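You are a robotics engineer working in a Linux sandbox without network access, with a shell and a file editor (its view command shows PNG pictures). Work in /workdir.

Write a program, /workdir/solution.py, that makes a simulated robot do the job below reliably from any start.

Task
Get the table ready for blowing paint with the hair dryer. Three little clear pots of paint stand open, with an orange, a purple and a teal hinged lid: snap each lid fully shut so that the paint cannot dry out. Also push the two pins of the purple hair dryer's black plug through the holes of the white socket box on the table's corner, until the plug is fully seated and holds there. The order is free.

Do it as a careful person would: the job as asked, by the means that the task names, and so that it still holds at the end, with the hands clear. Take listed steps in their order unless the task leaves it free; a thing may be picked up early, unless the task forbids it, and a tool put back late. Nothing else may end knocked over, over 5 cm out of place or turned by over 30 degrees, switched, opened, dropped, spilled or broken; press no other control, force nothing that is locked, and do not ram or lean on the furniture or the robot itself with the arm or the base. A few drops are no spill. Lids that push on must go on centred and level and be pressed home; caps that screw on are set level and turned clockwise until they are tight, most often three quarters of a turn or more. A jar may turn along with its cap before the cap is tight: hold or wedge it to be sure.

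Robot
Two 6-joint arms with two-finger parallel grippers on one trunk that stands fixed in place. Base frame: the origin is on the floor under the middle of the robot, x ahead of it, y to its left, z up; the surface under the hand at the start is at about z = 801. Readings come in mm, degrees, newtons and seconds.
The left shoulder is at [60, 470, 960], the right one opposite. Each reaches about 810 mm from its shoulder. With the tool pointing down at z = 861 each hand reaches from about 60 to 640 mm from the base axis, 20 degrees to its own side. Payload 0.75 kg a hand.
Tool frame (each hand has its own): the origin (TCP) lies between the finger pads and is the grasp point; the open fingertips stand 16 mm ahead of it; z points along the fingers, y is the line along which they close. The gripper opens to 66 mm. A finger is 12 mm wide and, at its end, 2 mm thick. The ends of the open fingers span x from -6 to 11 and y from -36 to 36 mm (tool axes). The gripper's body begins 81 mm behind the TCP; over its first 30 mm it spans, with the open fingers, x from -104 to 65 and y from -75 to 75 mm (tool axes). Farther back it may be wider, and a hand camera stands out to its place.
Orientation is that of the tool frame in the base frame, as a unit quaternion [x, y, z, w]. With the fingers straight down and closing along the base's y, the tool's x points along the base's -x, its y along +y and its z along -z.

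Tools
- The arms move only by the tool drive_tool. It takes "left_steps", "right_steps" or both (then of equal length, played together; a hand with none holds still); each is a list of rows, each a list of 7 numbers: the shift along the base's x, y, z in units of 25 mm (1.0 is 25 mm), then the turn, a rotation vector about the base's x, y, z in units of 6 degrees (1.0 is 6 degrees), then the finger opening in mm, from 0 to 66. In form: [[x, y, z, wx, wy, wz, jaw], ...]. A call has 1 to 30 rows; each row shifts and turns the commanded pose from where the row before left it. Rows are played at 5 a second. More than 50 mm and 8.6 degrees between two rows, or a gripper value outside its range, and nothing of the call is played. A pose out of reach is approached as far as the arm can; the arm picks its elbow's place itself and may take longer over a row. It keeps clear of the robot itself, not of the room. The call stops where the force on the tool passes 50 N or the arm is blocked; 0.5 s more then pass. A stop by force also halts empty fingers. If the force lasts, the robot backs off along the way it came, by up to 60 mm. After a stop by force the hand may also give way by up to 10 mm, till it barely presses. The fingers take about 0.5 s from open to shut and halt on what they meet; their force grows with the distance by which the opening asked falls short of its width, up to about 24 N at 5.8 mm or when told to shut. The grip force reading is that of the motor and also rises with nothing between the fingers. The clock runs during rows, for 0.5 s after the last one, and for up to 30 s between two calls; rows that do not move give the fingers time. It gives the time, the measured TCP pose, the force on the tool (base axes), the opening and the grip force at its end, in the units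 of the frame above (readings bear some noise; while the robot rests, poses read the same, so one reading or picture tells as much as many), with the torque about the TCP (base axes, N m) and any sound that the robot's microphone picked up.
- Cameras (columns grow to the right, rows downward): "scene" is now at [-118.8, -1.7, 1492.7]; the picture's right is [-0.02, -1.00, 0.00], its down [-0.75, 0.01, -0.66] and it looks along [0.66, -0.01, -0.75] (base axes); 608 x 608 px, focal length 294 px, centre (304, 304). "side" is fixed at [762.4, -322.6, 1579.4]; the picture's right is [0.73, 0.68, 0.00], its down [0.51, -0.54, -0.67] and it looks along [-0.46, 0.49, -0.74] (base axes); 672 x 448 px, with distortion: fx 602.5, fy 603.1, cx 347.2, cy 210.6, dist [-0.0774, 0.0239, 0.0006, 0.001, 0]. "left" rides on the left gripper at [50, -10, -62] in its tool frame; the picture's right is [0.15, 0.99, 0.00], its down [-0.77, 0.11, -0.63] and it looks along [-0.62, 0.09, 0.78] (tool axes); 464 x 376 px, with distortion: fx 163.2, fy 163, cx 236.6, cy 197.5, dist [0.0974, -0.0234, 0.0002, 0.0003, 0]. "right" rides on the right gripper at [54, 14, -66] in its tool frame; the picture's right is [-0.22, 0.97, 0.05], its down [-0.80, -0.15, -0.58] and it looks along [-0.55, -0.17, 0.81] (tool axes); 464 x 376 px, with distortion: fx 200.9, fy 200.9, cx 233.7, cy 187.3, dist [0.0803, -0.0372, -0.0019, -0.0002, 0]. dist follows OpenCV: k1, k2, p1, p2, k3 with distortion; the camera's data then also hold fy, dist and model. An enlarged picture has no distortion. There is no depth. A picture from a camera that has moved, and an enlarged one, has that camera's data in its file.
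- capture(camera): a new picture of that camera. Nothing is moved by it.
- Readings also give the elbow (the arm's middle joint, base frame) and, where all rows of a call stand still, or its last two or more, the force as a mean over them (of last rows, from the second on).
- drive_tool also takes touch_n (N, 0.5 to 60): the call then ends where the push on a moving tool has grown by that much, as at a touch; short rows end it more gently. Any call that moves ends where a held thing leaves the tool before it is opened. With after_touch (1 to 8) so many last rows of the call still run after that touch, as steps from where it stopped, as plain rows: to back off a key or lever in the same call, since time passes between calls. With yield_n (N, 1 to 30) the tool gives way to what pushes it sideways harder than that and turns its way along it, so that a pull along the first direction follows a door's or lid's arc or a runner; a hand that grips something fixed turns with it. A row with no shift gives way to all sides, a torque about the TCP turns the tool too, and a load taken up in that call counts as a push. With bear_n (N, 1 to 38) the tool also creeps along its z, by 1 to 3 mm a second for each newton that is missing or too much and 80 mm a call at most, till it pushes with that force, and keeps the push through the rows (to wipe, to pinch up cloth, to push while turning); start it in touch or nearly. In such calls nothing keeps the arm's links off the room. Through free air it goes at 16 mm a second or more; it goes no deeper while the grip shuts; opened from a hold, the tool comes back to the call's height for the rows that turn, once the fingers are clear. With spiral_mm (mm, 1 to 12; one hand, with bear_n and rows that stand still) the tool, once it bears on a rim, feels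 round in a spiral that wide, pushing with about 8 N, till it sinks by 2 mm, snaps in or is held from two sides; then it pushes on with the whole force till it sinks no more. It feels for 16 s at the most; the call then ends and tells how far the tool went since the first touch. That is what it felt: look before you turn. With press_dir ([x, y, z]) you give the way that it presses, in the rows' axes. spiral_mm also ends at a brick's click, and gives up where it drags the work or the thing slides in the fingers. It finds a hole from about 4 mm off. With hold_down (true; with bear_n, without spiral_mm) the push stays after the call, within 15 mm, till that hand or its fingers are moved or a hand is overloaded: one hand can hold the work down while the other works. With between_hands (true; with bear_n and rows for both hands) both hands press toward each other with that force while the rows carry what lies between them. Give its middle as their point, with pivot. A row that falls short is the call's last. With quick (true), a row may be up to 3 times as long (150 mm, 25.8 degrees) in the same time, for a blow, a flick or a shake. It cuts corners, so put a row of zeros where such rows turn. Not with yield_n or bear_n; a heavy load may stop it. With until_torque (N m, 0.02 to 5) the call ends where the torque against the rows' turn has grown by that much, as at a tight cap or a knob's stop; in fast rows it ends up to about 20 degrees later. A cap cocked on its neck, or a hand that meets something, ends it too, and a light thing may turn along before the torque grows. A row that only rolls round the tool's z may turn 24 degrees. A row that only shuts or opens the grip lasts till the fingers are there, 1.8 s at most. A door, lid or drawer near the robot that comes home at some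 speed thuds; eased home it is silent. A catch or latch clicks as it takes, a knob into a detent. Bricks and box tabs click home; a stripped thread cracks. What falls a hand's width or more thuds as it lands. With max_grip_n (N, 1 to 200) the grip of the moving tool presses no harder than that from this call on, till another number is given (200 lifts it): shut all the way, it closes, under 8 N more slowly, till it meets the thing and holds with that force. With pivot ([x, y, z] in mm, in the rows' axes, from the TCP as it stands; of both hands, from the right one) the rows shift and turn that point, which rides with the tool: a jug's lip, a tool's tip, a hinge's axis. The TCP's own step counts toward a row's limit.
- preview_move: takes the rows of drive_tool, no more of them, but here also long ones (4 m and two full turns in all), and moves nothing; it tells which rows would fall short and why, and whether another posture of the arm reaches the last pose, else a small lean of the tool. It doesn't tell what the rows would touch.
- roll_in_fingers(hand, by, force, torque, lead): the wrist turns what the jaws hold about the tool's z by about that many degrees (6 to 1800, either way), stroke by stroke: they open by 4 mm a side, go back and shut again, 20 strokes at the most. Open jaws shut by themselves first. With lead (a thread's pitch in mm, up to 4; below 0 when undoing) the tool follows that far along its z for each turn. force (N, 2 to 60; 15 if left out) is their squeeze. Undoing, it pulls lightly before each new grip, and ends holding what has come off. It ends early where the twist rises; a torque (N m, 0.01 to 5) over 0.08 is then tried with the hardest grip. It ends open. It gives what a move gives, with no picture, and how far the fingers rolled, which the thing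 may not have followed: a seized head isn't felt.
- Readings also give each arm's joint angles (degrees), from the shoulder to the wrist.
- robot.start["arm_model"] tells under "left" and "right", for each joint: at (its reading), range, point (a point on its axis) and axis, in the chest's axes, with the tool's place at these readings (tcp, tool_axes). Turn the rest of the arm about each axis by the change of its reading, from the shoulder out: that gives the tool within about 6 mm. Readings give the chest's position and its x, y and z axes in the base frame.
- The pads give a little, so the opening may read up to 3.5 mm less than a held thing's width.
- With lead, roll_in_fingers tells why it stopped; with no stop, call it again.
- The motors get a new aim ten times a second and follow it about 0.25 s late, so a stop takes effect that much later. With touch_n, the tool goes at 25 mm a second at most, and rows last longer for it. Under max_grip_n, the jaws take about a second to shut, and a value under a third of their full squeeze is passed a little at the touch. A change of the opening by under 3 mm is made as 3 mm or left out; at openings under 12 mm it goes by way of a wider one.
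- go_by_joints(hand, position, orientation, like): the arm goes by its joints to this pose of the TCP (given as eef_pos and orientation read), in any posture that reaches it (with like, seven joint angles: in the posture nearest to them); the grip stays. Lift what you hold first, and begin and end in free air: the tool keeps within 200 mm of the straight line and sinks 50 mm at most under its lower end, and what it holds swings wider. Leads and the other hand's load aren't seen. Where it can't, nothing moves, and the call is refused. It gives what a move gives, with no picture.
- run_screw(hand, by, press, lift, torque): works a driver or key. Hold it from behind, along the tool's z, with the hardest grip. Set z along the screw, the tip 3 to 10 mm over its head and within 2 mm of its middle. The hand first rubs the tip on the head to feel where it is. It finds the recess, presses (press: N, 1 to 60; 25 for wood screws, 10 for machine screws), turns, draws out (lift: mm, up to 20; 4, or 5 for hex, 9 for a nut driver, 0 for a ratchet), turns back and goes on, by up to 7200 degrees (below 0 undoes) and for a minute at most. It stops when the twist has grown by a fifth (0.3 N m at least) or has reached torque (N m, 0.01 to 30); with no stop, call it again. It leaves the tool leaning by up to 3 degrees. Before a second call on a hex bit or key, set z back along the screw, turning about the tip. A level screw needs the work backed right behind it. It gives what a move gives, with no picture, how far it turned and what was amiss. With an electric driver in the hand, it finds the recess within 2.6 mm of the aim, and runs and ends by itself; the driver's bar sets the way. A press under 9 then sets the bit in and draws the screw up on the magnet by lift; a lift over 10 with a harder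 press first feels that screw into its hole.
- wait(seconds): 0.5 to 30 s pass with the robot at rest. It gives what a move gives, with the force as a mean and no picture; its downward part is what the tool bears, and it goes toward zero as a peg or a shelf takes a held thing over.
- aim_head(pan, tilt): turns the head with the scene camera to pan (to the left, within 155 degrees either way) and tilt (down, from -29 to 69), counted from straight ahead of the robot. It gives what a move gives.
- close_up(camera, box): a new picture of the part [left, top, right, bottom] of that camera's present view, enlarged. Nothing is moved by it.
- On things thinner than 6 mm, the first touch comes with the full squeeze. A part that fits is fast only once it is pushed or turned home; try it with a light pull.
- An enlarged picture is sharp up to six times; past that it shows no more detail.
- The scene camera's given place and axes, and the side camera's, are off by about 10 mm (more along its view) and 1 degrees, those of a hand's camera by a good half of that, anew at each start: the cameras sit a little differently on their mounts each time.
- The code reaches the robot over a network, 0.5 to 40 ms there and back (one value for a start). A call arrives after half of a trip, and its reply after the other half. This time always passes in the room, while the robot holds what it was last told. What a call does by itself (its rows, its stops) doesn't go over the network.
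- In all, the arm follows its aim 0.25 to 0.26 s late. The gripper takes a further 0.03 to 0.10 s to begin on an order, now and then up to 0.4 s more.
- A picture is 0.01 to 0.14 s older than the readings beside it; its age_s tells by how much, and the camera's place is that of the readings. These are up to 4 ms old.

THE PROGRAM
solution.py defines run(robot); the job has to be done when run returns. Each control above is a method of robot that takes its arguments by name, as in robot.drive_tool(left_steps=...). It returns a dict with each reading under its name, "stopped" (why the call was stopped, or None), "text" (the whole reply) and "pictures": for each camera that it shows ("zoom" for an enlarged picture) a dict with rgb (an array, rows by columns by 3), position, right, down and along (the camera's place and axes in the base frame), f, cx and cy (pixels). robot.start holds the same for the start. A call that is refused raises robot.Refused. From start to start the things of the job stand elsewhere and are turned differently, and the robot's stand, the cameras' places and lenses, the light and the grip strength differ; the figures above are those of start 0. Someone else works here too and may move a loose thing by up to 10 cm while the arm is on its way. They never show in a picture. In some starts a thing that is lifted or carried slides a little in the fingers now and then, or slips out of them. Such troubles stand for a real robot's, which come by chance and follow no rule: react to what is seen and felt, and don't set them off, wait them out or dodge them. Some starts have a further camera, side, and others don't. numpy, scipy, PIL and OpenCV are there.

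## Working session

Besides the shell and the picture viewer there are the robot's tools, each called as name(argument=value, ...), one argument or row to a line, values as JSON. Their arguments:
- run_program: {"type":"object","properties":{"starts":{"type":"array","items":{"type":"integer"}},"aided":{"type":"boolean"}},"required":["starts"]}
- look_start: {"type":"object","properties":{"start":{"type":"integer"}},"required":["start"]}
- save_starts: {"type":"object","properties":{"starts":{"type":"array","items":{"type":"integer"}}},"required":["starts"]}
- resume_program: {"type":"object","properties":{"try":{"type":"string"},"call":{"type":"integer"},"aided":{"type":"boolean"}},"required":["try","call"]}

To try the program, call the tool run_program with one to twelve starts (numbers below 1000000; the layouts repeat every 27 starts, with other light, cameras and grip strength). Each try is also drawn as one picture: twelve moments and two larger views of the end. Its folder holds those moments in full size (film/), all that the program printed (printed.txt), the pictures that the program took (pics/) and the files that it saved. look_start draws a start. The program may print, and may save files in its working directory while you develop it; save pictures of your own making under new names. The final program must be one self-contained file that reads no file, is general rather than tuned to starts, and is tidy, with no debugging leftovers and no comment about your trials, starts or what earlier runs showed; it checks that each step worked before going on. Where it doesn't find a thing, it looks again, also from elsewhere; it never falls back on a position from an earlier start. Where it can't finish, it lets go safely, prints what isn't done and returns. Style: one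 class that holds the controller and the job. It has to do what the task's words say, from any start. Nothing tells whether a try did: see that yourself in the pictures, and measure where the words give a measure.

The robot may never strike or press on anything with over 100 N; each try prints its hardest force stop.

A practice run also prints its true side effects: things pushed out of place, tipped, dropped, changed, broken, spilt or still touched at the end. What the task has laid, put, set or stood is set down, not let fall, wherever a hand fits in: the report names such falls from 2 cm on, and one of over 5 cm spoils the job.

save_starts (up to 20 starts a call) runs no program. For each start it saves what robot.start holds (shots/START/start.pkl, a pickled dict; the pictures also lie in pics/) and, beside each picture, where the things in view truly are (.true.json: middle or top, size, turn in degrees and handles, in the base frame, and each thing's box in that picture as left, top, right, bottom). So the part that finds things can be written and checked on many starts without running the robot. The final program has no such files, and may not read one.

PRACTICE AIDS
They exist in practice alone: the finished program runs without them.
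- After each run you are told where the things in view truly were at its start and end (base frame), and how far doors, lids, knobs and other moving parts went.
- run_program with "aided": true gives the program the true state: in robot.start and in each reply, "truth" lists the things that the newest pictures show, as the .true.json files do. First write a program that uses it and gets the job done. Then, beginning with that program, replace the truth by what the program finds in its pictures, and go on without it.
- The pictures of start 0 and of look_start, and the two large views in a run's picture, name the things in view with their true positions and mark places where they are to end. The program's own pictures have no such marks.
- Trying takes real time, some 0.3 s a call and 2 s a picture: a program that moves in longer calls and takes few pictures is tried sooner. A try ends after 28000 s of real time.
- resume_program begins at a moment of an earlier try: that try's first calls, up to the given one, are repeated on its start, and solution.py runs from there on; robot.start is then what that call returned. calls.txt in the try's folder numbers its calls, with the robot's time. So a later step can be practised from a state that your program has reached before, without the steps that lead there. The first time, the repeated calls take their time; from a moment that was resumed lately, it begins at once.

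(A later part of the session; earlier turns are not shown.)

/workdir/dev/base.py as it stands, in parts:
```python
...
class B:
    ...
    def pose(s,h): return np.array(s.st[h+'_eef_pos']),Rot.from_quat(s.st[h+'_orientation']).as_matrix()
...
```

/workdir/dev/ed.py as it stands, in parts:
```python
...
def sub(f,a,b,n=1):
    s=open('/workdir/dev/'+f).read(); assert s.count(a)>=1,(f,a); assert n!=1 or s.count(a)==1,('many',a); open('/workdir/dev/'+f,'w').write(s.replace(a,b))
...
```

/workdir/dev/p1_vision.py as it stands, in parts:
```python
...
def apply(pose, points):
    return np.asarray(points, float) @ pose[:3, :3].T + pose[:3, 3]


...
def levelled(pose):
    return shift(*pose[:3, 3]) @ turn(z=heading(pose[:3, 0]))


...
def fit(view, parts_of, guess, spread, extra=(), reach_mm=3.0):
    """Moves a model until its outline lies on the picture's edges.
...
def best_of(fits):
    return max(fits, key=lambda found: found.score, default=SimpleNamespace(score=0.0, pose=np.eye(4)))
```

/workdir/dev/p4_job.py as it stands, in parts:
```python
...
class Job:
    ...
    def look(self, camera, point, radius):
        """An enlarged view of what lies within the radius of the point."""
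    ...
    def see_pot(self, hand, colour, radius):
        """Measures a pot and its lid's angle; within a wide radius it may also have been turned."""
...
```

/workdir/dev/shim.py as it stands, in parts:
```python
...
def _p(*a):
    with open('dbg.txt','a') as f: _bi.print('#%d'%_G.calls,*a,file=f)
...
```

```bash
cd /workdir && cat dev/p1_vision.py
```

```text
"""Snap the lids of three paint pots shut and push the hair dryer's plug into the table socket.

Lengths are in mm and angles in degrees. A pose is a 4 x 4 matrix in the base frame.

Things are found by fitting the outlines of simple solids to enlarged pictures. The head camera
gives rough places. All fine work is measured with the working hand's own camera, which is first
calibrated on that hand's fingertips, so that the errors of the arm's readings cancel out.
"""
from contextlib import suppress
from functools import cache, partial
from itertools import product
from types import SimpleNamespace

import cv2
import numpy as np
from numpy.lib.stride_tricks import sliding_window_view
from numpy.linalg import inv, norm
from scipy.ndimage import correlate1d
from scipy.optimize import least_squares
from scipy.spatial import ConvexHull, KDTree
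from scipy.spatial.transform import Rotation


# ---------------------------------------------------------------- geometry

def unit(v):
    v = np.asarray(v, float)
    return v / np.maximum(norm(v, axis=-1, keepdims=True), 1e-12)


def shift(x=0.0, y=0.0, z=0.0):
    pose = np.eye(4)
    pose[:3, 3] = x, y, z
    return pose


def turn(x=0.0, y=0.0, z=0.0):
    """The pose that turns by this rotation vector."""
    pose = np.eye(4)
    pose[:3, :3] = cv2.Rodrigues(np.radians([x, y, z]))[0]
    return pose


def placed(pose, point):
    """The same orientation with its origin at the point."""
    return shift(*(point - pose[:3, 3])) @ pose


def nudged(pose, change):
    """The pose shifted by change[:3] and turned in place by change[3:6], in base axes."""
    return placed(turn(*change[3:6]) @ pose, pose[:3, 3] + change[:3])


def apply(pose, points):
    return np.asarray(points, float) @ pose[:3, :3].T + pose[:3, 3]


def turn_between(start, end):
    return Rotation.from_matrix(end[:3, :3] @ start[:3, :3].T).as_rotvec(degrees=True)


def heading(v):
    return np.degrees(np.arctan2(v[1], v[0]))


def tilt(pose):
    return np.degrees(np.arccos(np.clip(pose[2, 2], -1, 1)))


def levelled(pose):
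    return shift(*pose[:3, 3]) @ turn(z=heading(pose[:3, 0]))


def wrap(angle):
    return (angle + 180) % 360 - 180


# ---------------------------------------------------------------- shapes

# How a solid stands out from what is round it: in any way, darker, lighter, or by a dark line.
ANY, DARK, LIGHT, LINE = range(4)


def solid(corners, radius=0.0, look=ANY, opaque=True, telling=False):
    """A convex solid: the hull of the corners, grown by the radius.

    A telling solid is one by whose surface the thing is known.
    """
    corners = np.array(corners, float).reshape(-1, 3)
    faces = np.unique(ConvexHull(corners).equations.round(5), axis=0) if opaque else None
    return SimpleNamespace(corners=corners, radius=radius, look=look, faces=faces, telling=telling)


def block(xs, ys, zs, radius=0.0, **more):
    spans = [(low + radius, high - radius) for low, high in (xs, ys, zs)]
    return solid(list(product(*spans)), radius, **more)


def ring(radius, x=0.0, z=0.0, count=40):
    a = np.linspace(0, 2 * np.pi, count, endpoint=False)
    return np.stack([x + radius * np.cos(a), radius * np.sin(a), z + 0 * a], 1)


# Socket: origin between the holes, x along them, z up.
SOCKET_HEIGHT = 45
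SOCKET_RING = solid(ring(24.8, count=80), look=LINE, opaque=False)
SOCKET_HOLES = [solid(ring(2.6, x), look=DARK, opaque=False) for x in (-9.5, 9.5)]
SOCKET_PLATE = block((-41.6, 41.6), (-41.6, 41.6), (-8, -0.3), 2, look=LIGHT, telling=True)
SOCKET_BOX = block((-44.4, 44.4), (-44.4, 44.4), (-SOCKET_HEIGHT, -5), 4)

# Plug: origin in the middle of its body, x along the pins' row, z up, the cord towards -y.
PLUG_HALF = np.array([18.0, 20.0, 12.0])
PIN_LENGTH = 19
PLUG_BODY = block(*[(-half, half) for half in PLUG_HALF - 0.3], 5.9, telling=True)
PLUG_SHELL = solid(PLUG_BODY.corners, PLUG_BODY.radius)
PLUG_SLEEVE = solid(apply(shift(z=2.4) @ turn(x=90), [ring(5.5, z=z, count=16) for z in (20, 34.5)]))
PLUG_CORD = solid(apply(turn(x=90), [ring(8, z=20, count=8), ring(22, z=85, count=8)]))
PLUG_PINS = [solid([(x, 0, -12), (x, 0, -29)], 2, opaque=False) for x in (-9.5, 9.5)]

# Pot: origin in the middle of its rim, z up, the hinge towards -x. Lid: origin on the hinge.
POT_HEIGHT = 40
HINGE = shift(-26.7, 0, 1)
POT_RIM = solid(ring(23.5), opaque=False)
POT_PAINT = solid([ring(18.5, z=-39), ring(19.6, z=-27.4)])
LID_DISC = solid([ring(24.9, 26.7, -0.2), ring(24.9, 26.7, 2.4)], telling=True)
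LID_TAB = block((50, 59.8), (-7.5, 7.5), (0.4, 2.4), telling=True)

# Finger: tool axes, with y counted outwards from its pad.
FINGERTIP = np.array([3.5, 0.0, 16.0])
FINGERS, FINGER_ENDS = (
    {side: solid([(x + dx * back, side * (y + dy * back), 16 - back) for back in (0, length)
                  for x, dx in ((8.4, 0.22), (-1.35, -0.32))
                  for y, dy in ((0.1, 0.085), (1.5, 0.42))], look=DARK, telling=True)
     for side in (-1, 1)}
    for length in (62, 24))


def socket_parts(pose):
    """The ring counts twice: the plate's and the box's edges are easily taken for each other."""
    return [(part, pose) for part in [SOCKET_PLATE, SOCKET_BOX] + 2 * [SOCKET_RING] + SOCKET_HOLES]


def plug_parts(pose):
    return [(part, pose) for part in [PLUG_BODY, PLUG_SLEEVE] + PLUG_PINS]


def distant_plug_parts(eye, pose):
    """The plug with the flat middle of that face of it which shows most to the eye."""
    toward = apply(inv(pose), eye) / PLUG_HALF
    axis = abs(toward).argmax()
    corners = np.sign(PLUG_BODY.corners) * (PLUG_HALF - 6)
    corners[:, axis] = np.sign(toward[axis]) * (PLUG_HALF[axis] + 0.3)
    face = solid(corners, 1.0, opaque=False, telling=True)
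    return [(part, pose) for part in (face, PLUG_SHELL, PLUG_SLEEVE)]


def lid_pose(pot, angle):
    return pot @ HINGE @ turn(y=-angle)


def pot_parts(pose, angle):
    lid = lid_pose(pose, angle)
    return [(LID_DISC, lid), (LID_TAB, lid), (POT_PAINT, pose), (POT_RIM, pose)]


def finger_parts(tool, opening, fingers=FINGERS):
    return [(part, tool @ shift(y=side * opening / 2)) for side, part in fingers.items()]


def lowest(parts):
    return min(apply(pose, part.corners)[:, 2].min() - part.radius for part, pose in parts)


def rim_of(part, eye, spacing):
    """Points along the outline that a solid shows to the eye, and the outline's direction there."""
    rays = part.corners - eye
    ahead = unit(rays.mean(0))
    across = unit(np.cross(ahead, np.eye(3)[np.argmin(abs(ahead))]))
    flat = rays @ np.stack([across, np.cross(ahead, across)], 1) / (rays @ ahead)[:, None]
    hull = part.corners[cv2.convexHull(flat.astype(np.float32), returnPoints=False).ravel()]
    if part.radius:
        after = unit(np.cross(np.roll(hull, -1, 0) - hull, hull - eye))
        before = np.roll(after, 1, 0)
        bulge = unit(before + after + np.cross(after - before, unit(hull - eye)))
        arcs = unit(np.stack([before, before + bulge, bulge, bulge + after, after], 1))
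        hull = (hull[:, None] + part.radius * arcs).reshape(-1, 3)
    sides = np.roll(hull, -1, 0) - hull
    lengths = norm(np.cross(sides, unit(hull - eye)), axis=1)
    ends = np.cumsum(lengths)
    count = max(12, int(ends[-1] / spacing))
    along = (np.arange(count) + 0.5) * ends[-1] / count
    i = np.searchsorted(ends, along)
    return hull[i] + sides[i] * (1 - (ends[i] - along) / lengths[i])[:, None], unit(sides[i])


def hidden_by(part, pose, eye, points, margin=0.0):
    """Tells for each point whether the solid, grown by the margin, lies between it and the eye."""
    back = inv(pose)
    normals, offsets = part.faces[:, :3], part.faces[:, 3] - part.radius - margin
    start, end = apply(back, eye) @ normals.T + offsets, apply(back, points) @ normals.T + offsets
    crossing = start / np.where(start == end, 1e-9, start - end)
    enter = np.where(start >= end, crossing, 0).max(1).clip(0)
    leave = np.where(start < end, crossing, 1).min(1).clip(None, 1)
    return enter < leave


# ---------------------------------------------------------------- pictures

def camera_pose(picture):
    pose = shift(*picture["position"])
    axes = np.stack([picture[name] for name in ("right", "down", "along")], 1)
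    pose[:3, :3] = Rotation.from_matrix(axes).as_matrix()
    return pose


def colour_cast(rgb):
    """The camera's tint, taken as half of the picture's, since the room has a tint of its own."""
    pixels = cv2.blur(rgb, (5, 5))[::4, ::4].reshape(-1, 3).astype(np.float32) + 1
    pixels = pixels[pixels.max(1) <= np.percentile(pixels.max(1), 70)]
    return np.sqrt(np.median(pixels / pixels.mean(1, keepdims=True), 0))


def make_view(picture, pose, cast=1.0, blockers=()):
    """An enlarged picture with its camera's pose and the solids that may stand in its way."""
    rgb = picture["rgb"]
    smooth = cv2.GaussianBlur(rgb.astype(np.float32), (0, 0), 1.0)
    soft = np.log(smooth + 25)
    grain = np.median(abs(np.diff(soft[::3], 2, axis=1)))
    untinted = smooth / cast
    untinted = np.where(smooth > 247, untinted.max(-1, keepdims=True), untinted)
    hsv = cv2.cvtColor(untinted / 255, cv2.COLOR_RGB2HSV)
    return SimpleNamespace(rgb=rgb, hsv=hsv, soft=soft, grain=grain,
                           faint=np.hypot(0.015, 4 * grain), f=picture["f"],
                           centre=np.array([picture["cx"], picture["cy"]]) - 0.5,
                           pose=pose, eye=pose[:3, 3], blockers=list(blockers))


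def project(view, points):
    local = (np.asarray(points, float) - view.eye) @ view.pose[:3, :3]
    return view.centre + view.f * local[..., :2] / np.maximum(local[..., 2:], 1.0)


def sight(view, pixels):
    """The rays through pixels, one unit deep."""
    flat = (np.asarray(pixels, float) - view.centre) / view.f
    return flat @ view.pose[:3, :2].T + view.pose[:3, 2]


def on_level(view, pixels, z):
    rays = sight(view, pixels)
    return view.eye + rays * (z - view.eye[2]) / rays[..., 2:]


def pixels_per_mm(view, point):
    return view.f / ((point - view.eye) @ view.pose[:3, 2])


def in_frame(view, pixels):
    return ((pixels > 3) & (pixels < np.array(view.rgb.shape[1::-1]) - 4)).all(-1)


def sample(image, pixels):
    grid = pixels.reshape(len(pixels), -1, 2).astype(np.float32)
    values = cv2.remap(image, grid, None, cv2.INTER_LINEAR, borderMode=cv2.BORDER_REPLICATE)
    return values.reshape(pixels.shape[:-1] + image.shape[2:])


def outline(view, parts, spacing=1.5):
    """The unhidden outline points of placed solids, with their pixels and outward normals."""
    columns = []
    for index, (part, pose) in enumerate(parts):
        local, way = rim_of(part, apply(inv(pose), view.eye), spacing)
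        columns.append((local, apply(pose, local), apply(pose, local + 0.1 * way),
                        np.full(len(local), index), np.full(len(local), part.look)))
    local, points, onward, owner, look = map(np.concatenate, zip(*columns))
    shown = np.ones(len(points), bool)
    for index, (part, pose) in enumerate(parts):
        if part.faces is not None:
            shown &= (owner == index) | ~hidden_by(part, pose, view.eye, points, 0.2)
    for part, pose in view.blockers:
        shown &= ~hidden_by(part, pose, view.eye, points, 0.8)
    pixels = project(view, points)
    normals = unit(project(view, onward) - pixels)[:, ::-1] * [1, -1]
    return SimpleNamespace(local=local[shown], pixels=pixels[shown], normals=normals[shown],
                           owner=owner[shown], look=look[shown])


def sharpness_filters(across, along=0):
    """An odd and an even filter that answer to steps and thin lines, but not to smooth shading."""
    bell = np.exp(-0.5 * (across / 1.9) ** 2 - 0.5 * (along / 3) ** 2)
    odd, even = bell * np.sin(0.9 * across), bell * np.cos(0.9 * across)
    odd -= across * bell * (odd * across).sum() / (bell * across ** 2).sum()
    even -= bell * even.sum() / bell.sum()
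    return 6.4 * odd / bell.sum(), 3.1 * even / bell.sum()


def edges_near(view, line, reach):
    """For each outline point, the offsets along its normal of the best edges and their strength."""
    steps = np.arange(-reach - 6, reach + 7.0)
    pixels = line.pixels[:, None] + steps[:, None] * line.normals[:, None]
    sideways = line.normals[:, None, ::-1] * [1, -1]
    colour = np.mean([sample(view.soft, pixels + k * sideways) for k in np.linspace(-4, 4, 6)], 0)
    grey = colour.mean(-1)
    slope = correlate1d(grey, [-0.5, 0, 0.5], 1)
    kernels = sharpness_filters(np.arange(-5, 6.0))
    sharp = np.sqrt(sum(correlate1d(colour, kernel, 1) ** 2 for kernel in kernels).mean(-1))
    response = np.choose(line.look[:, None],
                         [sharp, slope, -slope, correlate1d(grey, [0.5, 0, -1, 0, 0.5], 1)])
    a, b, c = response[:, 5:-7], response[:, 6:-6], response[:, 7:-5]
    peaks = np.where((b > a) & (b >= c) & in_frame(view, pixels[:, 6:-6]), b.clip(0), 0)
    offsets = steps[6:-6] + (0.5 * (a - c) / np.minimum(a + c - 2 * b, -1e-9)).clip(-1, 1)
    best = np.argsort(-peaks, 1)[:, :5]
    power = np.take_along_axis(peaks, best, 1) ** 2
    return np.take_along_axis(offsets, best, 1), power / (power + view.faint ** 2)


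def fit(view, parts_of, guess, spread, extra=(), reach_mm=3.0):
    """Moves a model until its outline lies on the picture's edges.

    parts_of(pose, *extra) gives the model's solids. spread tells how far the guess may be off:
    three shifts, three turns, then the extra values. The score is the share of the unhidden
    outline that lies on an edge.
    """
    def parts_at(change):
        return parts_of(nudged(guess, change), *(np.array(extra) + change[6:]))

    change, prior = np.zeros(len(spread)), np.diag(1 / np.square(spread, dtype=float))
    score, certainty = 0.0, prior
    widest = np.clip(reach_mm * pixels_per_mm(view, guess[:3, 3]), 5, 30)
    for reach in np.geomspace(widest, 3, 4).round():
        line = outline(view, parts_at(change))
        count = in_frame(view, line.pixels).sum()
        if count < 12:
            score = 0.0
            break
        slopes = []
        for step in np.eye(len(change)):
            poses = np.array([pose for _, pose in parts_at(change + 0.02 * step)])[line.owner]
            moved = np.einsum("nij,nj->ni", poses[:, :3, :3], line.local) + poses[:, :3, 3]
            slopes.append(((project(view, moved) - line.pixels) * line.normals).sum(1) / 0.02)
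        slopes = np.stack(slopes, 1)
        offsets, strength = edges_near(view, line, reach)
        step = np.zeros(len(change))
        for width in np.geomspace(reach / 2, max(reach / 6, 1.0), 8):
            misses = offsets - (slopes @ step)[:, None]
            belief = strength * np.exp(-0.5 * (misses / width) ** 2)
            total = belief.sum(1)
            weighted = slopes.T * total / (total + 0.2) / (2 * width) ** 2
            miss = (belief * misses).sum(1) / (total + 1e-12)
            certainty = weighted @ slopes + prior
            step += np.linalg.solve(certainty, weighted @ miss - prior @ (change + step))
        change += step
        score = belief.max(1).sum() / max(count, 0.7 * len(line.pixels), 30)
    return SimpleNamespace(pose=nudged(guess, change), extra=np.array(extra) + change[6:],
                           score=score, doubt=np.sqrt(np.diag(inv(certainty))))


def edge_maps(view, cell):
    """For 12 directions, how sharp an edge runs through or beside each cell of the picture."""
    xs, ys = np.meshgrid(np.arange(-7, 8), np.arange(-7, 8))
    grey, maps = view.soft.mean(-1), []
    for angle in np.arange(12) * np.pi / 12:
        c, s = np.cos(angle), np.sin(angle)
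        kernels = sharpness_filters(xs * c + ys * s, ys * c - xs * s)
        maps.append(sum(cv2.filter2D(grey, -1, kernel) ** 2 for kernel in kernels))
    maps = np.array(maps)
    strongest = maps.max(0) + 1e-12
    maps = (maps / strongest) ** 2 * strongest / (strongest + view.faint ** 2)
    disc = cv2.getStructuringElement(cv2.MORPH_ELLIPSE, (cell | 1, cell | 1))
    return np.array([cv2.GaussianBlur(cv2.dilate(m, disc), (0, 0), 0.5 * cell)[::cell, ::cell]
                     for m in maps.astype(np.float32)])


def shown_pixels(view, points, margin):
    """The pixels of those points that nothing hides."""
    for blocker, place in view.blockers:
        points = points[~hidden_by(blocker, place, view.eye, points, margin)]
    return project(view, points)


def inner_pixels(view, parts):
    """Pixels spread over the unhidden inside of the telling solids."""
    points = []
    for part, pose in parts:
        if part.telling:
            middle = part.corners.mean(0)
            rim = rim_of(part, apply(inv(pose), view.eye), 6.0)[0] - middle
            points.append(apply(pose, middle + np.concatenate([0.45 * rim[::2], 0.8 * rim])))
    return shown_pixels(view, np.concatenate(points), 0.8)


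def search(view, parts_of, maps, cell, guesses, radius):
    """Slides each guess, a pose and its extra values, across the picture by up to the radius.

    Returns the moved guesses, first those with most edges under their outline and most of the
    right surface inside it.
    """
    span = int(radius * pixels_per_mm(view, guesses[0][0][:3, 3]).clip(0.1, 20) / cell) + 1
    size = 2 * span + 1
    windows = sliding_window_view(np.pad(maps, ((0, 0), (size, size), (size, size))),
                                  (size, size), (1, 2))

    def total(layer, pixels):
        cells = np.round(pixels / cell).astype(int) + size - span
        cells = cells.clip(0, np.array(windows.shape[2:0:-1]) - 1)
        return windows[layer, cells[:, 1], cells[:, 0]].sum(0)

    ranked = []
    for pose, *extra in guesses:
        parts = parts_of(pose, *extra)
        line, inside = outline(view, parts, 3.0), inner_pixels(view, parts)
        if len(line.pixels) < 12 or len(inside) < 5:
            continue
        ways = np.round(heading(line.normals.T) / 15).astype(int) % 12
        votes = total(ways, line.pixels) / (len(ways) + 8) * total(12, inside) / len(inside)
        row, column = np.unravel_index(votes.argmax(), votes.shape)
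        pixel = project(view, pose[:3, 3]) + cell * (np.array([column, row]) - span)
        point = view.eye + sight(view, pixel) * view.f / pixels_per_mm(view, pose[:3, 3])
        ranked.append((votes.max(), (placed(pose, point), *extra)))
    return [guess for _, guess in sorted(ranked, key=lambda entry: -entry[0])]


def locate(view, parts_of, surface, guesses, radius, spread, credible=lambda found: True):
    """Fits the likeliest guesses, then guesses scattered round the best fits while that helps.

    surface tells for each pixel how well it matches the thing's surface.
    """
    scale = np.median([pixels_per_mm(view, guess[0][:3, 3]) for guess in guesses])
    cell = round(np.clip(1.3 * scale, 2, 12))
    maps = np.concatenate([edge_maps(view, cell), surface[None, ::cell, ::cell]])
    fits, scatter = [], np.random.default_rng(0)
    for _ in range(4):
        before = best_of(fits).score
        for pose, *extra in search(view, parts_of, maps, cell, guesses, radius)[:14]:
            found = fit(view, parts_of, pose, spread, extra)
            inside = inner_pixels(view, parts_of(found.pose, *found.extra))
            if len(inside) >= 5 and credible(found):
                found.score *= (sample(surface, inside) * in_frame(view, inside)).mean()
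                fits.append(found)
        if best_of(fits).score < before + 0.03 or not 0.2 < best_of(fits).score < 0.75:
            break
        guesses = [(nudged(found.pose, change), *(found.extra + change[6:]))
                   for found in sorted(fits, key=lambda found: -found.score)[:6]
                   for change in scatter.normal(0, spread, (25, len(spread))) * 0.7]
        radius = min(radius, 12)
    return best_of(fits)


def best_of(fits):
    return max(fits, key=lambda found: found.score, default=SimpleNamespace(score=0.0, pose=np.eye(4)))
```

```bash
cd /workdir && cat dev/p2_find.py dev/p3_arm.py; cat dev/shim.py dev/x6.py dev/x7.py mk.sh dev/ed.py
```

```text
# ---------------------------------------------------------------- finding things

# The lids' lowest hue, highest hue and least saturation: from afar, and from straight above.
LID_HUES = {"orange": (16, 50, 0.3), "teal": (158, 205, 0.22), "purple": (248, 325, 0.15)}
NEAR_HUES = {"orange": (12, 54, 0.26), "teal": (154, 205, 0.27), "purple": (239, 330, 0.09)}


def ramp(value, zero, one):
    return np.clip((value.astype(np.float32) - zero) / (one - zero), 0, 1)


def coloured(view, hues=(0, 360, 0.22), bleached=False):
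    """For each pixel, how surely it has a colour within these hues, which glare may have bleached."""
    hue, saturation, value = cv2.split(view.hsv)
    low, high, palest = hues
    half = (high - low) / 2
    glare = bleached * ramp(view.rgb.max(-1), 215, 250)
    return (ramp(abs(wrap(hue - low - half)) - 12 * glare, half + 8, half)
            * ramp(saturation / palest + 0.8 * glare, 0.55, 1) * ramp(saturation * value, 0.02, 0.045))


def white(view, dimmest=0.6):
    _, saturation, value = cv2.split(view.hsv)
    return ramp(saturation, 0.3, 0.2) * ramp(value / np.percentile(value, 99.5), dimmest - 0.25, dimmest)


def plain_grey(view):
    """For each pixel, how surely it lies on a smooth surface that has no colour and is not white."""
    _, saturation, value = cv2.split(view.hsv)
    grey = view.soft.mean(-1)
    detail = cv2.GaussianBlur(abs(grey - cv2.GaussianBlur(grey, (0, 0), 2.0)), (0, 0), 2.0)
    return (ramp(saturation * value / (value + 0.1), 0.25, 0.15) * ramp(detail, 0.08, 0.03)
            * ramp(value, 1.1, 0.7))


def even_grey(view):
    """Like plain_grey, but favours spots whose brightness varies by no more than the grain."""
    slopes = np.gradient(cv2.GaussianBlur(view.soft.mean(-1), (0, 0), 2.0))
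    rough = np.sqrt(cv2.GaussianBlur(slopes[0] ** 2 + slopes[1] ** 2, (0, 0), 3.0))
    even = ramp(cv2.erode(rough, np.ones((13, 13))) / (view.grain + 0.001), 1.1, 0.5)
    return plain_grey(view) * (0.4 + 0.6 * even)


def blobs(view, mask, z):
    """The patches of a mask, each with its points on the level z and its area in mm^2."""
    count, labels = cv2.connectedComponents(mask.astype(np.uint8))
    rows, columns = np.nonzero(labels)
    points, owner = on_level(view, np.stack([columns, rows], 1), z), labels[rows, columns]
    patches = []
    for label in range(1, count):
        own = points[owner == label]
        middle = own.mean(0)
        patches.append(SimpleNamespace(points=own, middle=middle,
                                       area=len(own) / pixels_per_mm(view, middle) ** 2))
    return patches


def upright(points, yaws):
    return [shift(*point) @ turn(z=yaw) for point in points for yaw in yaws]


def along_sight(view, point, steps):
    """The point, moved away from the camera by each of the steps."""
    return [point + step * unit(point - view.eye) for step in steps]


def poses_near(view, pose, radius):
    """The pose, a little nearer and farther and a little turned."""
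    steps = np.linspace(-0.6, 0.6, 5 if radius > 20 else 3) * radius
    return [placed(turn(z=yaw) @ pose, point)
            for point in along_sight(view, pose[:3, 3], steps) for yaw in (-6, 0, 6)]


def find_fingers(view, opening):
    """Fits the fingertips in a view whose pose is given in tool axes."""
    value = view.hsv[..., 2]
    dark = ramp(value / np.percentile(value, 90), 0.9, 0.6)
    guesses = [(shift(*point),) for point in along_sight(view, np.zeros(3), range(-15, 16, 3))]
    return locate(view, lambda tool: finger_parts(tool, opening, FINGER_ENDS), dark, guesses, 18,
                  [6, 6, 6, 0.5, 0.5, 0.5])


def holes_shown(view, socket):
    """For each of the socket's holes, how much darker it is than the plate all round it."""
    def grey(radius, x):
        return sample(view.soft, project(view, apply(socket, ring(radius, x)))).mean(-1)

    return [np.percentile(grey(4.8, x), 10) - np.median(grey(1.2, x)) for x in (-9.5, 9.5)]


def cord_area(view, socket):
    """How many mm^2 of the plate, where the plug is to sit and beside it, something dark covers."""
    grid = np.array([(x, y, 0) for x, y in product(range(-32, 33, 2), range(-20, 21, 2))
                     if np.hypot(abs(x) - 9.5, y) > 5])
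    pixels = shown_pixels(view, apply(socket, grid), 3.0)
    grey = sample(view.soft, pixels).mean(-1)[in_frame(view, pixels)] if len(pixels) else []
    return 4 * (grey < np.percentile(grey, 70) - 0.7).sum() if len(grey) else 0


def find_socket(view, poses, radius, lean):
    spread = [10, 10, 10, lean, lean, 8]
    found = locate(view, socket_parts, white(view), [(pose,) for pose in poses], radius, spread)
    crosswise = found.pose @ turn(z=90)
    if min(holes_shown(view, crosswise)) > max(0.15, *holes_shown(view, found.pose)):
        found.pose = fit(view, socket_parts, crosswise, spread).pose
    return found


def find_pot(view, colour, guesses, radius, table, distant=False):
    """Fits a pot that stands upright at about the table's height."""
    def credible(found):
        return (abs(found.pose[2, 3] - POT_HEIGHT - table) < (42 if distant else 0.75 * radius)
                and tilt(found.pose) < 8 and -6 < found.extra[0] < 133)

    lean, hues = (1, LID_HUES) if distant else (3, NEAR_HUES)
    return locate(view, pot_parts, coloured(view, hues[colour], not distant), guesses, radius,
                  [10, 10, 10, lean, lean, 10, 10], credible)


def find_plug(view, poses, radius, distant=False):
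    parts_of = partial(distant_plug_parts, view.eye) if distant else plug_parts
    material = even_grey(view) if distant else plain_grey(view)
    return locate(view, parts_of, material, [(pose,) for pose in poses], radius,
                  [8, 8, 8, 5, 5, 10])


# ---------------------------------------------------------------- arms

HANDS = ("left", "right")
DOWN = turn(y=180)
OPEN = 66

# Joints: waist, shoulder, elbow, forearm roll, wrist pitch, wrist roll.
JOINT_LOW = np.array([-170, -30, 28, -150, 12, -173])
JOINT_HIGH = np.array([170, 79, 160, 150, 123, 173])
JOINT_PLAY = np.array([0.25, 1.1, 0.5, 0.05, 0.3, 0.25])    # the lead that friction asks for
JOINT_GIVE = np.array([1.0, 0.24, 0.25, 3.0, 1.4, 3.0])     # the lead for each N m
JOINT_DOUBT = np.array([1.0, 1.0, 1.5, 2.5, 3.0, 3.0])      # how far a reading may be off
SHOULDER_ONLY = np.eye(6)[1]

# Points on the underside of the gripper's body and of its camera.
BODY_POINTS = np.array([*product(np.linspace(-104, 65, 9), np.linspace(-75, 75, 9), [-81]),
                        *product([40, 65], [-25, 0, 25], [-54])])


def describe_arm(start, hand):
    model = start["arm_model"][hand]
    shoulder, elbow, wrist = np.array(model["point"])[[1, 3, 5]]
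    return SimpleNamespace(
        shoulder=start["chest position"] + shoulder @ start["chest axes"],
        links=norm(np.diff([shoulder, elbow, wrist, model["tcp"]], axis=0), axis=1),
        play=JOINT_PLAY,        # for each joint: the lead of its aim at which it begins to move,
        slack=np.zeros(6),      # how much of that is taken up, from -1 to 1,
        offsets=np.zeros(6),    # and its true angle less its reading
        aim=None,               # the commanded pose, while the tool may be held off it
        jaw=OPEN, sightings=[])


def forward(arm, q):
    upper, fore, hand = arm.links
    return (shift(*arm.shoulder) @ turn(z=q[0]) @ turn(y=q[1]) @ shift(z=upper) @ turn(y=q[2])
            @ shift(z=fore) @ turn(z=q[3]) @ turn(y=q[4]) @ turn(z=q[5]) @ shift(z=hand))


def inverse(arm, tool):
    upper, fore, hand = arm.links
    wrist = apply(tool, [0, 0, -hand]) - arm.shoulder
    bend = np.arccos(np.clip((wrist @ wrist - upper ** 2 - fore ** 2) / (2 * upper * fore), -1, 1))
    lean = (np.arctan2(norm(wrist[:2]), wrist[2])
            - np.arctan2(fore * np.sin(bend), upper + fore * np.cos(bend)))
    waist, lean, bend = heading(wrist), np.degrees(lean), np.degrees(bend)
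    rest = inv(turn(z=waist) @ turn(y=lean + bend)) @ tool
    return np.array([waist, lean, bend,
                     heading(rest[:2, 2]), tilt(rest), heading(rest[2, :2] * [-1, 1])])


def overreach(arm, tool):
    """By how many degrees the joints would have to leave their ranges for this pose."""
    joints = inverse(arm, tool) - arm.offsets
    return abs(joints - joints.clip(JOINT_LOW, JOINT_HIGH)).sum()


def tip_at(point, orientation):
    """The pose of the tool whose shut fingertips are at the point."""
    return placed(orientation, point) @ shift(*-FINGERTIP)


def facing(pose, back, up, yaw):
    """The pose of a tool that points down, with its fingertips short of a thing and above it."""
    return tip_at(pose[:3, 3] + apply(turn(z=yaw), [-back, 0, up]), turn(z=yaw) @ DOWN)


def over_pot(pose, x, z, yaw):
    """The pose of a tool that points down, with its fingertips at (x, z) in a pot's axes."""
    return tip_at(apply(levelled(pose), [x, 0, z]), turn(z=yaw) @ DOWN)


def eased(arm, tool):
    """The pose, leaning outwards about the fingertips as far as the arm needs to reach it."""
    tip = apply(tool, FINGERTIP)
    axis = unit(np.cross(tip - arm.shoulder, [0, 0, 1]))
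    for lean in range(0, 60, 2):
        leaning = tip_at(tip, turn(*lean * axis) @ tool)
        _, shoulder, elbow, _, pitch, _ = inverse(arm, leaning) - arm.offsets
        if shoulder <= JOINT_HIGH[1] and elbow >= JOINT_LOW[2] and pitch <= JOINT_HIGH[4]:
            break
    return leaning


def straight_path(arm, start, end, step):
    """Joint angles, row by row, that take the tool along a straight line."""
    first, last = forward(arm, start)[:3, 3], forward(arm, end)[:3, 3]
    count = int(max(norm(last - first) / step, abs(end - start).max() / 6)) + 1
    return [inverse(arm, placed(forward(arm, joints), point)) for joints, point
            in zip(np.linspace(start, end, count + 1)[1:], np.linspace(first, last, count + 1)[1:])]


def lead_for_push(arm, joints, newtons):
    """How far each joint's aim must lead it for the fingertips to push straight down."""
    heights = np.array([apply(forward(arm, joints + arm.offsets + step), FINGERTIP)[2]
                        for step in np.eye(7, 6)])
    return JOINT_GIVE * newtons * np.degrees(heights[6] - heights[:6]) / 1000


def aim_for(arm, joints, push=0.0):
    """The pose to command for the arm to stand at these angles and push down so hard."""
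    lead = arm.slack * arm.play + lead_for_push(arm, joints, push)
    here, onward = forward(arm, joints), forward(arm, joints + lead / 100)
    return nudged(here, 100 * np.append((onward - here)[:3, 3], turn_between(here, onward)))


def rows_between(start, end, jaw):
    move, twist = end[:3, 3] - start[:3, 3], turn_between(start, end)
    count = int(max(norm(move) / 49, norm(twist) / 8.4)) + 1
    return [[*(move / 25 / count).tolist(), *(twist / 6 / count).tolist(), float(jaw)]] * count


def still_rows(jaw, count):
    return [[0.0] * 6 + [float(jaw)]] * count


def finger_points(tool, opening):
    return np.concatenate([apply(pose, np.linspace(part.corners[:4], part.corners[4:], 10))
                           for part, pose in finger_parts(tool, opening)]).reshape(-1, 3)


def gap(points, parts):
    """About how far the nearest of the points is from the placed solids."""
    return min(((apply(inv(pose), points) @ part.faces[:, :3].T + part.faces[:, 3]).max(1).min()
                - part.radius for part, pose in parts if part.faces is not None), default=np.inf)


def fit_offsets(arm):
    """The joints' errors that best let things at rest stand level and look still from all sides."""
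    def misfit(offsets):
        stays = {}
        for stay, joints, seen, doubt in arm.sightings[-12:]:
            stays.setdefault(stay, []).append((forward(arm, joints + offsets) @ seen, doubt))
        misses = [offsets / JOINT_DOUBT]
        for poses, doubts in (zip(*entries) for entries in stays.values()):
            level = turn(z=heading(poses[0][:3, 0]))
            values = np.array([[*pose[:3, 3], *turn_between(level, pose)] for pose in poses])
            mean = np.average(values, 0, np.power(doubts, -2)) * [1, 1, 1, 0, 0, 1]
            misses.append(((values - mean) / doubts).ravel())
        return np.concatenate(misses)

    return least_squares(misfit, arm.offsets, loss="soft_l1", f_scale=2).x


# ---- practice shim
import time as _time, pickle as _pickle, traceback as _tb, sys as _sys, builtins as _bi
np.set_printoptions(precision=1, suppress=True, linewidth=200)
_G = SimpleNamespace(T={}, n=0, calls=0, moves=[], views=[], job=None, cam=None)
def _p(*a):
    with open('dbg.txt','a') as f: _bi.print('#%d'%_G.calls,*a,file=f)
def print(*a): _p('>>',*a); _bi.print(*a) if a[0].startswith('NOT') else 0
class _Robot:
    def __init__(s, r): s.r=r; s.start=r.start; s.Refused=r.Refused; s._t(r.start)
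    def _t(s, r):
        for t in r.get('truth', None) or []: _G.T[t['name']]=t
        return r
    def __getattr__(s, n):
        def f(**k):
            _G.calls+=1; r=s._t(getattr(s.r,n)(**k)); _G.cam=k.get('camera',_G.cam)
            x=[l for l in r['text'].split('\n') if 'heard' in l]
            if r['stopped'] or x: _p('   !!',n,r['stopped'],x)
            return r
        return f
def _draw(v,parts,tag,gamma=0.6):
    im=(255*(v.rgb[...,::-1]/255.)**gamma).astype(np.uint8).copy()
    if parts:
        for p in outline(v,parts,2.5 if v.rgb.shape[0]<500 else 4).pixels:
            if np.abs(p).max()<5000: cv2.circle(im,(int(p[0]*16),int(p[1]*16)),14,(0,255,0),-1,cv2.LINE_AA,4)
    cv2.putText(im,tag,(4,im.shape[0]-8),0,0.7,(0,255,255),2)
    cv2.imwrite('v%03d_%s.jpg'%(_G.calls,tag.split()[0]),im)
def _true(n):
    if n in LID_HUES and n+' pot lid' in _G.T:
        t=_G.T[n+' pot lid']; a=t['axis']; return shift(*t['pivot'])@turn(z=np.degrees(np.arctan2(a[0],-a[1])))@inv(HINGE),t['now']
    if n=='socket' and 'table socket' in _G.T: t=_G.T['table socket']; return shift(*t['centre'])@shift(z=11)@turn(z=t['yaw']),0
    if n=='plug' and 'hair dryer plug' in _G.T: t=_G.T['hair dryer plug']; return shift(*t['centre'])@shift(z=9.5)@turn(z=t['yaw']),t['tilt']
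def _wrapfind(name,parts):
    g=globals()['find_'+name]
    def f(view,*a,**k):
        t0=_time.process_time(); r=g(view,*a,**k); n=a[0] if name=='pot' else name; T=_true(n)
        _draw(view,parts(r,*a) if r.score else None,'%s %.2f'%(n,r.score))
        _p(n,_G.cam,'%.2f'%r.score,r.pose[:3,3],'yaw %.1f tilt %.1f'%(heading(r.pose[:3,0]),tilt(r.pose)),getattr(r,'extra',''),*(('ERR',(r.pose-T[0])[:3,3],turn_between(T[0],r.pose),T[1]) if T else ()),'%.1fs'%(_time.process_time()-t0))
        _G.views.append(dict(call=_G.calls,name=name,cam=_G.cam,f=view.f,centre=view.centre,pose=view.pose,cast=_G.job.casts[_G.cam],blockers=view.blockers,png=cv2.imencode('.png',view.rgb)[1],a=tuple(x if not isinstance(x,list) or len(x)<300 else x[:15] for x in a),k=k,r=dict(vars(r)),T=T))
        return r
    globals()['find_'+name]=f
_wrapfind('fingers',lambda r,w:finger_parts(r.pose,w,FINGER_ENDS)); _wrapfind('socket',lambda r,*a:socket_parts(r.pose))
_wrapfind('pot',lambda r,*a:pot_parts(r.pose,*r.extra)); _wrapfind('plug',lambda r,*a:plug_parts(r.pose))
_follow=Job.follow
def _f(j,h,tools,step=30.,push=0.,**k):
    arm=j.arms[h]; play=arm.play.copy(); q0=j.joints(h); r=_follow(j,h,tools,step,push,**k); by=_sys._getframe(1).f_code.co_name
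    e=apply(j.tool(h),FINGERTIP)-apply(tools[-1],FINGERTIP); _G.moves.append((_G.calls,h,by,q0,j.joints(h),play,(arm.slack,r),e))
    if by!='move':
        x=''
        if 0:
            j.look('scene',apply(j.tool(h),FINGERTIP),300); j.look(h,apply(j.tool(h),FINGERTIP),60); x=[(_G.T.get(c+'-lidded pot',{}).get('tilt'),_G.T.get(c+' pot lid',{}).get('now')) for c in LID_HUES]
        _p('  ',by,'push',push,'miss',e,'F',np.array(j.state[h+'_wrist_force']),'lean %.0f'%(180-tilt(j.tool(h))),'depth %.1f'%j.pin_depth(h) if j.held is not None else '',x)
    return r
Job.follow=_f
_held=Job.see_held_plug
def _h(j,h,*a):
    r=_held(j,h,*a); _p('   held',j.held[:3,3],turn_between(turn(z=-90)@DOWN,j.held),'open',j.state[h+'_opening']); return r
Job.see_held_plug=_h
_gap=Job.plug_gap
def _g(j,h):
    r=_gap(j,h); _p('   gap %.1f'%r); return r
Job.plug_gap=_g
def run(robot):
    try:
        _G.job=Job(_Robot(robot)); globals().get('_main',Job.run)(_G.job)
    finally: _pickle.dump((_G.moves,_G.views),open('log.pkl','wb'))
def _main(j):
    "plug only, with one deliberate drop while it is carried"
    for hand in HANDS: j.calibrate(hand)
    j.survey()
    rng=np.random.default_rng(int(abs(j.robot.start['left_eef_pos'][0])*10)); left=[int(rng.integers(3,26))]
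    drive=j.drive
    def d(hand,rows):
        if j.held is not None and left[0]>=0 and _sys._getframe(1).f_code.co_name!='grip':
            if left[0]<len(rows):
                k=left[0]; _p('>> DROP at',apply(j.tool(hand),FINGERTIP))
                rows=rows[:k]+still_rows(50,3)+rows[k:]+still_rows(0,2); left[0]=-1
            else: left[0]-=len(rows)
        return drive(hand,rows)
    j.drive=d
    j.attempt('seating the plug',j.plug_in); j.withdraw()
def _main(j):
    "lids only"
    for hand in HANDS: j.calibrate(hand)
    j.survey()
    for c in sorted(j.pots, key=lambda colour: j.pots[colour].pose[0, 3]): j.attempt(c,partial(j.shut_lid,c))
    j.withdraw()
#!/bin/bash
# usage: mk.sh files...   (joined after p1, p2, p3)
cd /workdir/dev; cat p1_vision.py p2_find.py p3_arm.py "$@" > ../solution.py; python -m py_compile ../solution.py && rm -rf ../__pycache__
import re
def sub(f,a,b,n=1):
    s=open('/workdir/dev/'+f).read(); assert s.count(a)>=1,(f,a); assert n!=1 or s.count(a)==1,('many',a); open('/workdir/dev/'+f,'w').write(s.replace(a,b))
def fn(f,name,new):
    "replace function/method `name` by new text"
    s=open('/workdir/dev/'+f).read(); m=re.search(r'^( *)def '+name+r'\(',s,re.M); assert m,name
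    e=re.search(r'\n+(?= {0,%d}\S)|\n*\Z'%len(m.group(1)),s[m.end():])
    open('/workdir/dev/'+f,'w').write(s[:m.start()]+new.strip('\n')+s[m.end()+e.start():])
```

```bash
cd /workdir && sed -n 300,390p dev/p4_job.py; cat dev/lv.py; cat dev/c4.py; cat dev/rs.py; cat dev/sh.sh; ls; ls runs | tail -20
```

```text
        return self.spot(wide, masks, SOCKET_HEIGHT, (1500, 25000), examine)

    def spot_pot(self, camera, wide, colour):
        def examine(point):
            view, guesses = self.look(camera, point, 110), []
            for angle in (0, 20, 40, 60, 75, 90, 100, 110, 125):
                lid = apply(lid_pose(shift(z=POT_HEIGHT), angle), [30, 0, 0])
                there = on_level(view, project(view, point), self.table + lid[2])
                guesses += [(pose @ shift(*[0, 0, POT_HEIGHT] - lid), angle)
                            for pose in upright([there], range(0, 360, 10))]
            return find_pot(view, colour, guesses, 30, self.table, distant=True)

        low, high, palest = LID_HUES[colour]
        masks = [coloured(wide, (low, high, factor * palest)) for factor in (2, 1)]
        return self.spot(wide, masks, 65, (60, 6000), examine)

    def lookouts(self, point):
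        """Yields cameras that overlook the point: the fixed ones, then a hand's from three sides."""
        for camera in ("scene", "side"):
            if camera in self.lenses:
                self.withdraw()
                yield camera
        hand = self.nearest_hand(point)
        for x, y in ((0, 0), (60, 130), (60, -130)):
            above = [point[0] + x, point[1] + y, self.table + TRAVEL_HEIGHT]
            self.travel(hand, tip_at(above, DOWN), TRAVEL_HEIGHT)
            yield hand

    def candidates(self, known, spot):
        """Yields the find that is known, if any, then what one lookout after the other shows."""
        if known:
            yield known
        for y in (200, -200):
            point = np.array([450, y, self.table])
            for camera in self.lookouts(point):
                found = spot(camera, self.look(camera, point, 280))
                if found:
                    yield found

    # ------------------------------------------------------------ the lids

    def see_pot(self, hand, colour, radius):
        """Measures a pot and its lid's angle; within a wide radius it may also have been turned."""
        pot, angles = self.pots[colour], (0, 8, 16, 28, 44, 60, 75, 90, 105)
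        view = self.look(hand, apply(pot.pose, [-10, 0, 10]), 50 + radius)
        guesses = list(product(poses_near(view, pot.pose, radius), [*angles, *pot.extra]))
        if radius > 30:
            guesses += product(upright([pot.pose[:3, 3]], range(0, 360, 12)), angles[::2])
        found = find_pot(view, colour, guesses, radius, self.table)
        if found.score < (0.68 if norm((found.pose - pot.pose)[:3, 3]) > radius else 0.55):
            raise RuntimeError("the pot is not seen where it was")
        self.note_sighting(hand, pot, found, POT_HEIGHT)

    def inspect_pot(self, hand, colour, height, radius):
        """Looks at a pot from one place after the other, but not edge-on at its lid."""
        pot = self.pots[colour]
        yaw, lid = self.plan_yaw(hand, pot), lid_pose(pot.pose, *pot.extra)
        for back, aside in ((0.8, 0), (0.3, 20), (0.9, -25)):
            tool = facing(pot.pose, back * height, height, yaw + aside)
            if abs(unit((inv(lid) @ tool @ self.mounts[hand])[:3, 3])[2]) > 0.15:
                self.travel(hand, tool, POT_HEIGHT + height)
                self.grip(hand, OPEN)
                with suppress(RuntimeError):
                    return self.see_pot(hand, colour, radius)
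        raise RuntimeError("the pot is not seen where it was")

    def seek_pot(self, colour):
        """Looks down on one likely place after the other; returns the hand that has seen the pot."""
        for pot in self.candidates(self.pots.get(colour), partial(self.spot_pot, colour=colour)):
            self.pots[colour], hand = pot, self.nearest_hand(pot.pose[:3, 3])
            with suppress(RuntimeError):
                self.inspect_pot(hand, colour, TRAVEL_HEIGHT - POT_HEIGHT, 45)
                return hand
        raise RuntimeError("the pot was not found")

    def plan_yaw(self, hand, pot):
        """The hand's best turn for the work on this pot."""
        def cost(yaw):
            path = fold_path(*pot.extra)
            tools = [over_pot(pot.pose, x, z, yaw) for x, z in (path[0], path[-3], (12, 3))]
            askew = wrap(2 * (heading(pot.pose[:3, 0]) - yaw)) / 2
            return self.cost_of(hand, tools, 0, self.obstacles(but=pot)) + (yaw ** 2 + askew ** 2) / 100

        return min(range(-90, 91, 10), key=cost)

    def fold_lid(self, hand, colour):
        pot = self.pots[colour]
        yaw = self.plan_yaw(hand, pot)
        self.travel(hand, over_pot(pot.pose, fold_path(*pot.extra)[0][0], 82, yaw), 170)
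        self.see_pot(hand, colour, 30)
        self.grip(hand, 0)
"logged views of shim runs"
from ld import *
import time
exec(open('/workdir/dev/p1_vision.py').read()+open('/workdir/dev/p2_find.py').read())
def views(pat,name,cams):
    for r in runs(pat):
        for e in load(r)[1]:
            if e['name']==name and e['cam'] in cams: e['run']=r.split('/')[-1]; yield e
def mk(e): return make_view(dict(rgb=cv2.imdecode(e['png'],1),f=e['f'],cx=e['centre'][0]+.5,cy=e['centre'][1]+.5),e['pose'],e['cast'],e['blockers'])
def draw(v,parts,im=None,col=(0,255,0),gamma=0.6,sp=2.5):
    if im is None: im=(255*(v.rgb[...,::-1]/255.)**gamma).astype(np.uint8).copy()
    if parts:
      for p in outline(v,parts,sp).pixels:
        if np.abs(p).max()<5000: cv2.circle(im,(int(p[0]*16),int(p[1]*16)),14,col,-1,cv2.LINE_AA,4)
    return im
def crop(im,v,p,r=50):
    c=project(v,p); h=int(r*pixels_per_mm(v,p)); return cv2.getRectSubPix(im,(2*h,2*h),tuple(map(float,c.clip(0,np.array(im.shape[1::-1])-1))))
from lv import *
D=[]
for pat in ('024*','026*','027*'):
  for e in views(pat,'pot',('left',)):
    if e['a'][2]<15 and e['T'][1]<30:
        v=mk(e); p,a=e['a'][1][49]; T=e['T']; r=e['r']
        f=fit(v,pot_parts,p,[5,5,3,1,1,2,2],[a],7); L=inv(levelled(p))
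        S=[fit(v,pot_parts,shift(*d)@p,[5,5,3,1,1,2,2],[a],7) for d in ((5,0,0),(0,-5,3),(-4,3,-4),(14,0,0),(0,20,0))]
        print(e['run'][9:],e['call'],'%.0f %.0f %.0f %.0f'%(T[1],a,r['extra'][0],f.extra[0]),'%.2f'%f.score,apply(L,r['pose'][:3,3]).round(1),apply(L,f.pose[:3,3]).round(1),' '.join('%.1f/%.0f'%(s.score,norm((s.pose-f.pose)[:3,3])) for s in S))
R=[]
for pat in ('020*','021*','018*'):
  for e in views(pat,'pot',('scene',)):
    r=e['r']; T=e['T']
    if r['score']<.5 or T is None or abs(r['extra'][0]-T[1])>12 or norm((r['pose']-T[0])[:2,3])>50: continue
    v=mk(e); ins=inner_pixels(v,pot_parts(r['pose'],*r['extra'])); R.append(sample(coloured(v,LID_HUES[e['a'][0]]),ins).mean())
print(np.sort(R)[:8])
"summary of runs: rs.py NNN"
import sys,glob,re,pickle,numpy as np
np.set_printoptions(precision=2,suppress=True,linewidth=200)
for r in sorted(glob.glob(f'/workdir/runs/{sys.argv[1]}*'),key=lambda s:(s.split('/')[-1][:3],int(re.findall(r'start(\d+)',s)[0]))):
    L=open(r+'/dbg.txt').read().split('\n'); o=[]
    for i,l in enumerate(L):
        if '!!' in l:
            m=re.search(r'F \[(.*?)\]',L[i+1]); w=re.search(r"heard: (.*?)'",l)
            o.append((w.group(1) if w else 'STOP'+l.split()[0])+('@%.0f'%float(m.group(1).split()[2]) if m and 'press' in L[i+1] else l.split()[0]))
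        if '>>' in l: o.append('OK' if 'Done' in l else '\n      '+l.replace('>> Trouble in ','').replace('shutting the ','').replace('seating the ',''))
    sc=lambda pat:[float(l.split()[3]) for l in L if re.match(r'#\d+ '+pat,l)] or [0]
    print(r.split('/')[-1],'pot%.2f sock%.2f plug%.2f scene%.2f/%d fing%.2f'%(min(sc('(teal|orange|purple) (left|right)')),min(sc('socket (left|right)')),min(sc('plug (left|right)')),max(sc('plug scene')),len(sc('plug scene')),min(sc('fingers'))),'ins',[float(l.split('depth')[1].split()[0]) for l in L if 'insert_plug' in l],' '.join(o))
#!/bin/bash
# sh.sh run c0 c1 : log lines between calls
awk -v a=$2 -v b=$3 '{n=substr($1,2)+0; if(n>=a&&n<=b)print}' /workdir/runs/$1/dbg.txt | sed -E 's/\((left|right) hand\).*limit at/ at/; s/\(the readings.*\[/[/; s/ +/ /g' | cut -c1-135
dev
mk.sh
mont.py
pics
runs
shots
solution.py
start0
summ.py
021_start123456
021_start20005
021_start300006
021_start424243
021_start5004
021_start654321
021_start777001
021_start88888
021_start999007
022_start777001
023_start777001
024_start777001
025_start424243
026_start424243
026_start43
026_start777001
026_start999007
027_start32
027_start777001
027_start999007
```

```bash
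cd /workdir/dev && python - <<'E'
from ed import *
sub('p4_job.py','''        with suppress(RuntimeError):
            self.see_pot(hand, colour, 14)
''','''        self.see_pot_closely(hand, pot)
''')
sub('p4_job.py','''    def inspect_pot(self, hand, colour, height, radius):
''','''    def see_pot_closely(self, hand, pot):
        """Corrects the place of a pot whose folded lid the fingers partly hide."""
        view = self.look(hand, apply(pot.pose, [-10, 0, 10]), 64)
        found = best_of([fit(view, pot_parts, pot.pose, [5, 5, 3, 1, 1, 2, 2], [angle], 7)
                         for angle in (4, 13, *pot.extra)])
        if found.score < 0.4:
            raise RuntimeError("the pot is not under the fingers")
        pot.pose = found.pose

    def inspect_pot(self, hand, colour, height, radius):
''')
sub('shim.py','''_gap=Job.plug_gap''','''_close=Job.see_pot_closely
def _c(j,h,pot):
    p=pot.pose; b=best_of; got=[]
    globals()['best_of']=lambda f:(got.append(b(f)),got[-1])[1]
    try: _close(j,h,pot)
    finally:
        globals()['best_of']=b
        if got: _p('   close %.2f'%got[0].score,apply(inv(levelled(p)),got[0].pose[:3,3]),got[0].extra)
Job.see_pot_closely=_c
_gap=Job.plug_gap''')
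sub('rs.py',''','ins',[''',''','close',min([float(l.split()[2]) for l in L if ' close ' in l] or [0]),'ins',[''')
E
cd /workdir && ./mk.sh p4_job.py shim.py
```

```text
(no output)
```

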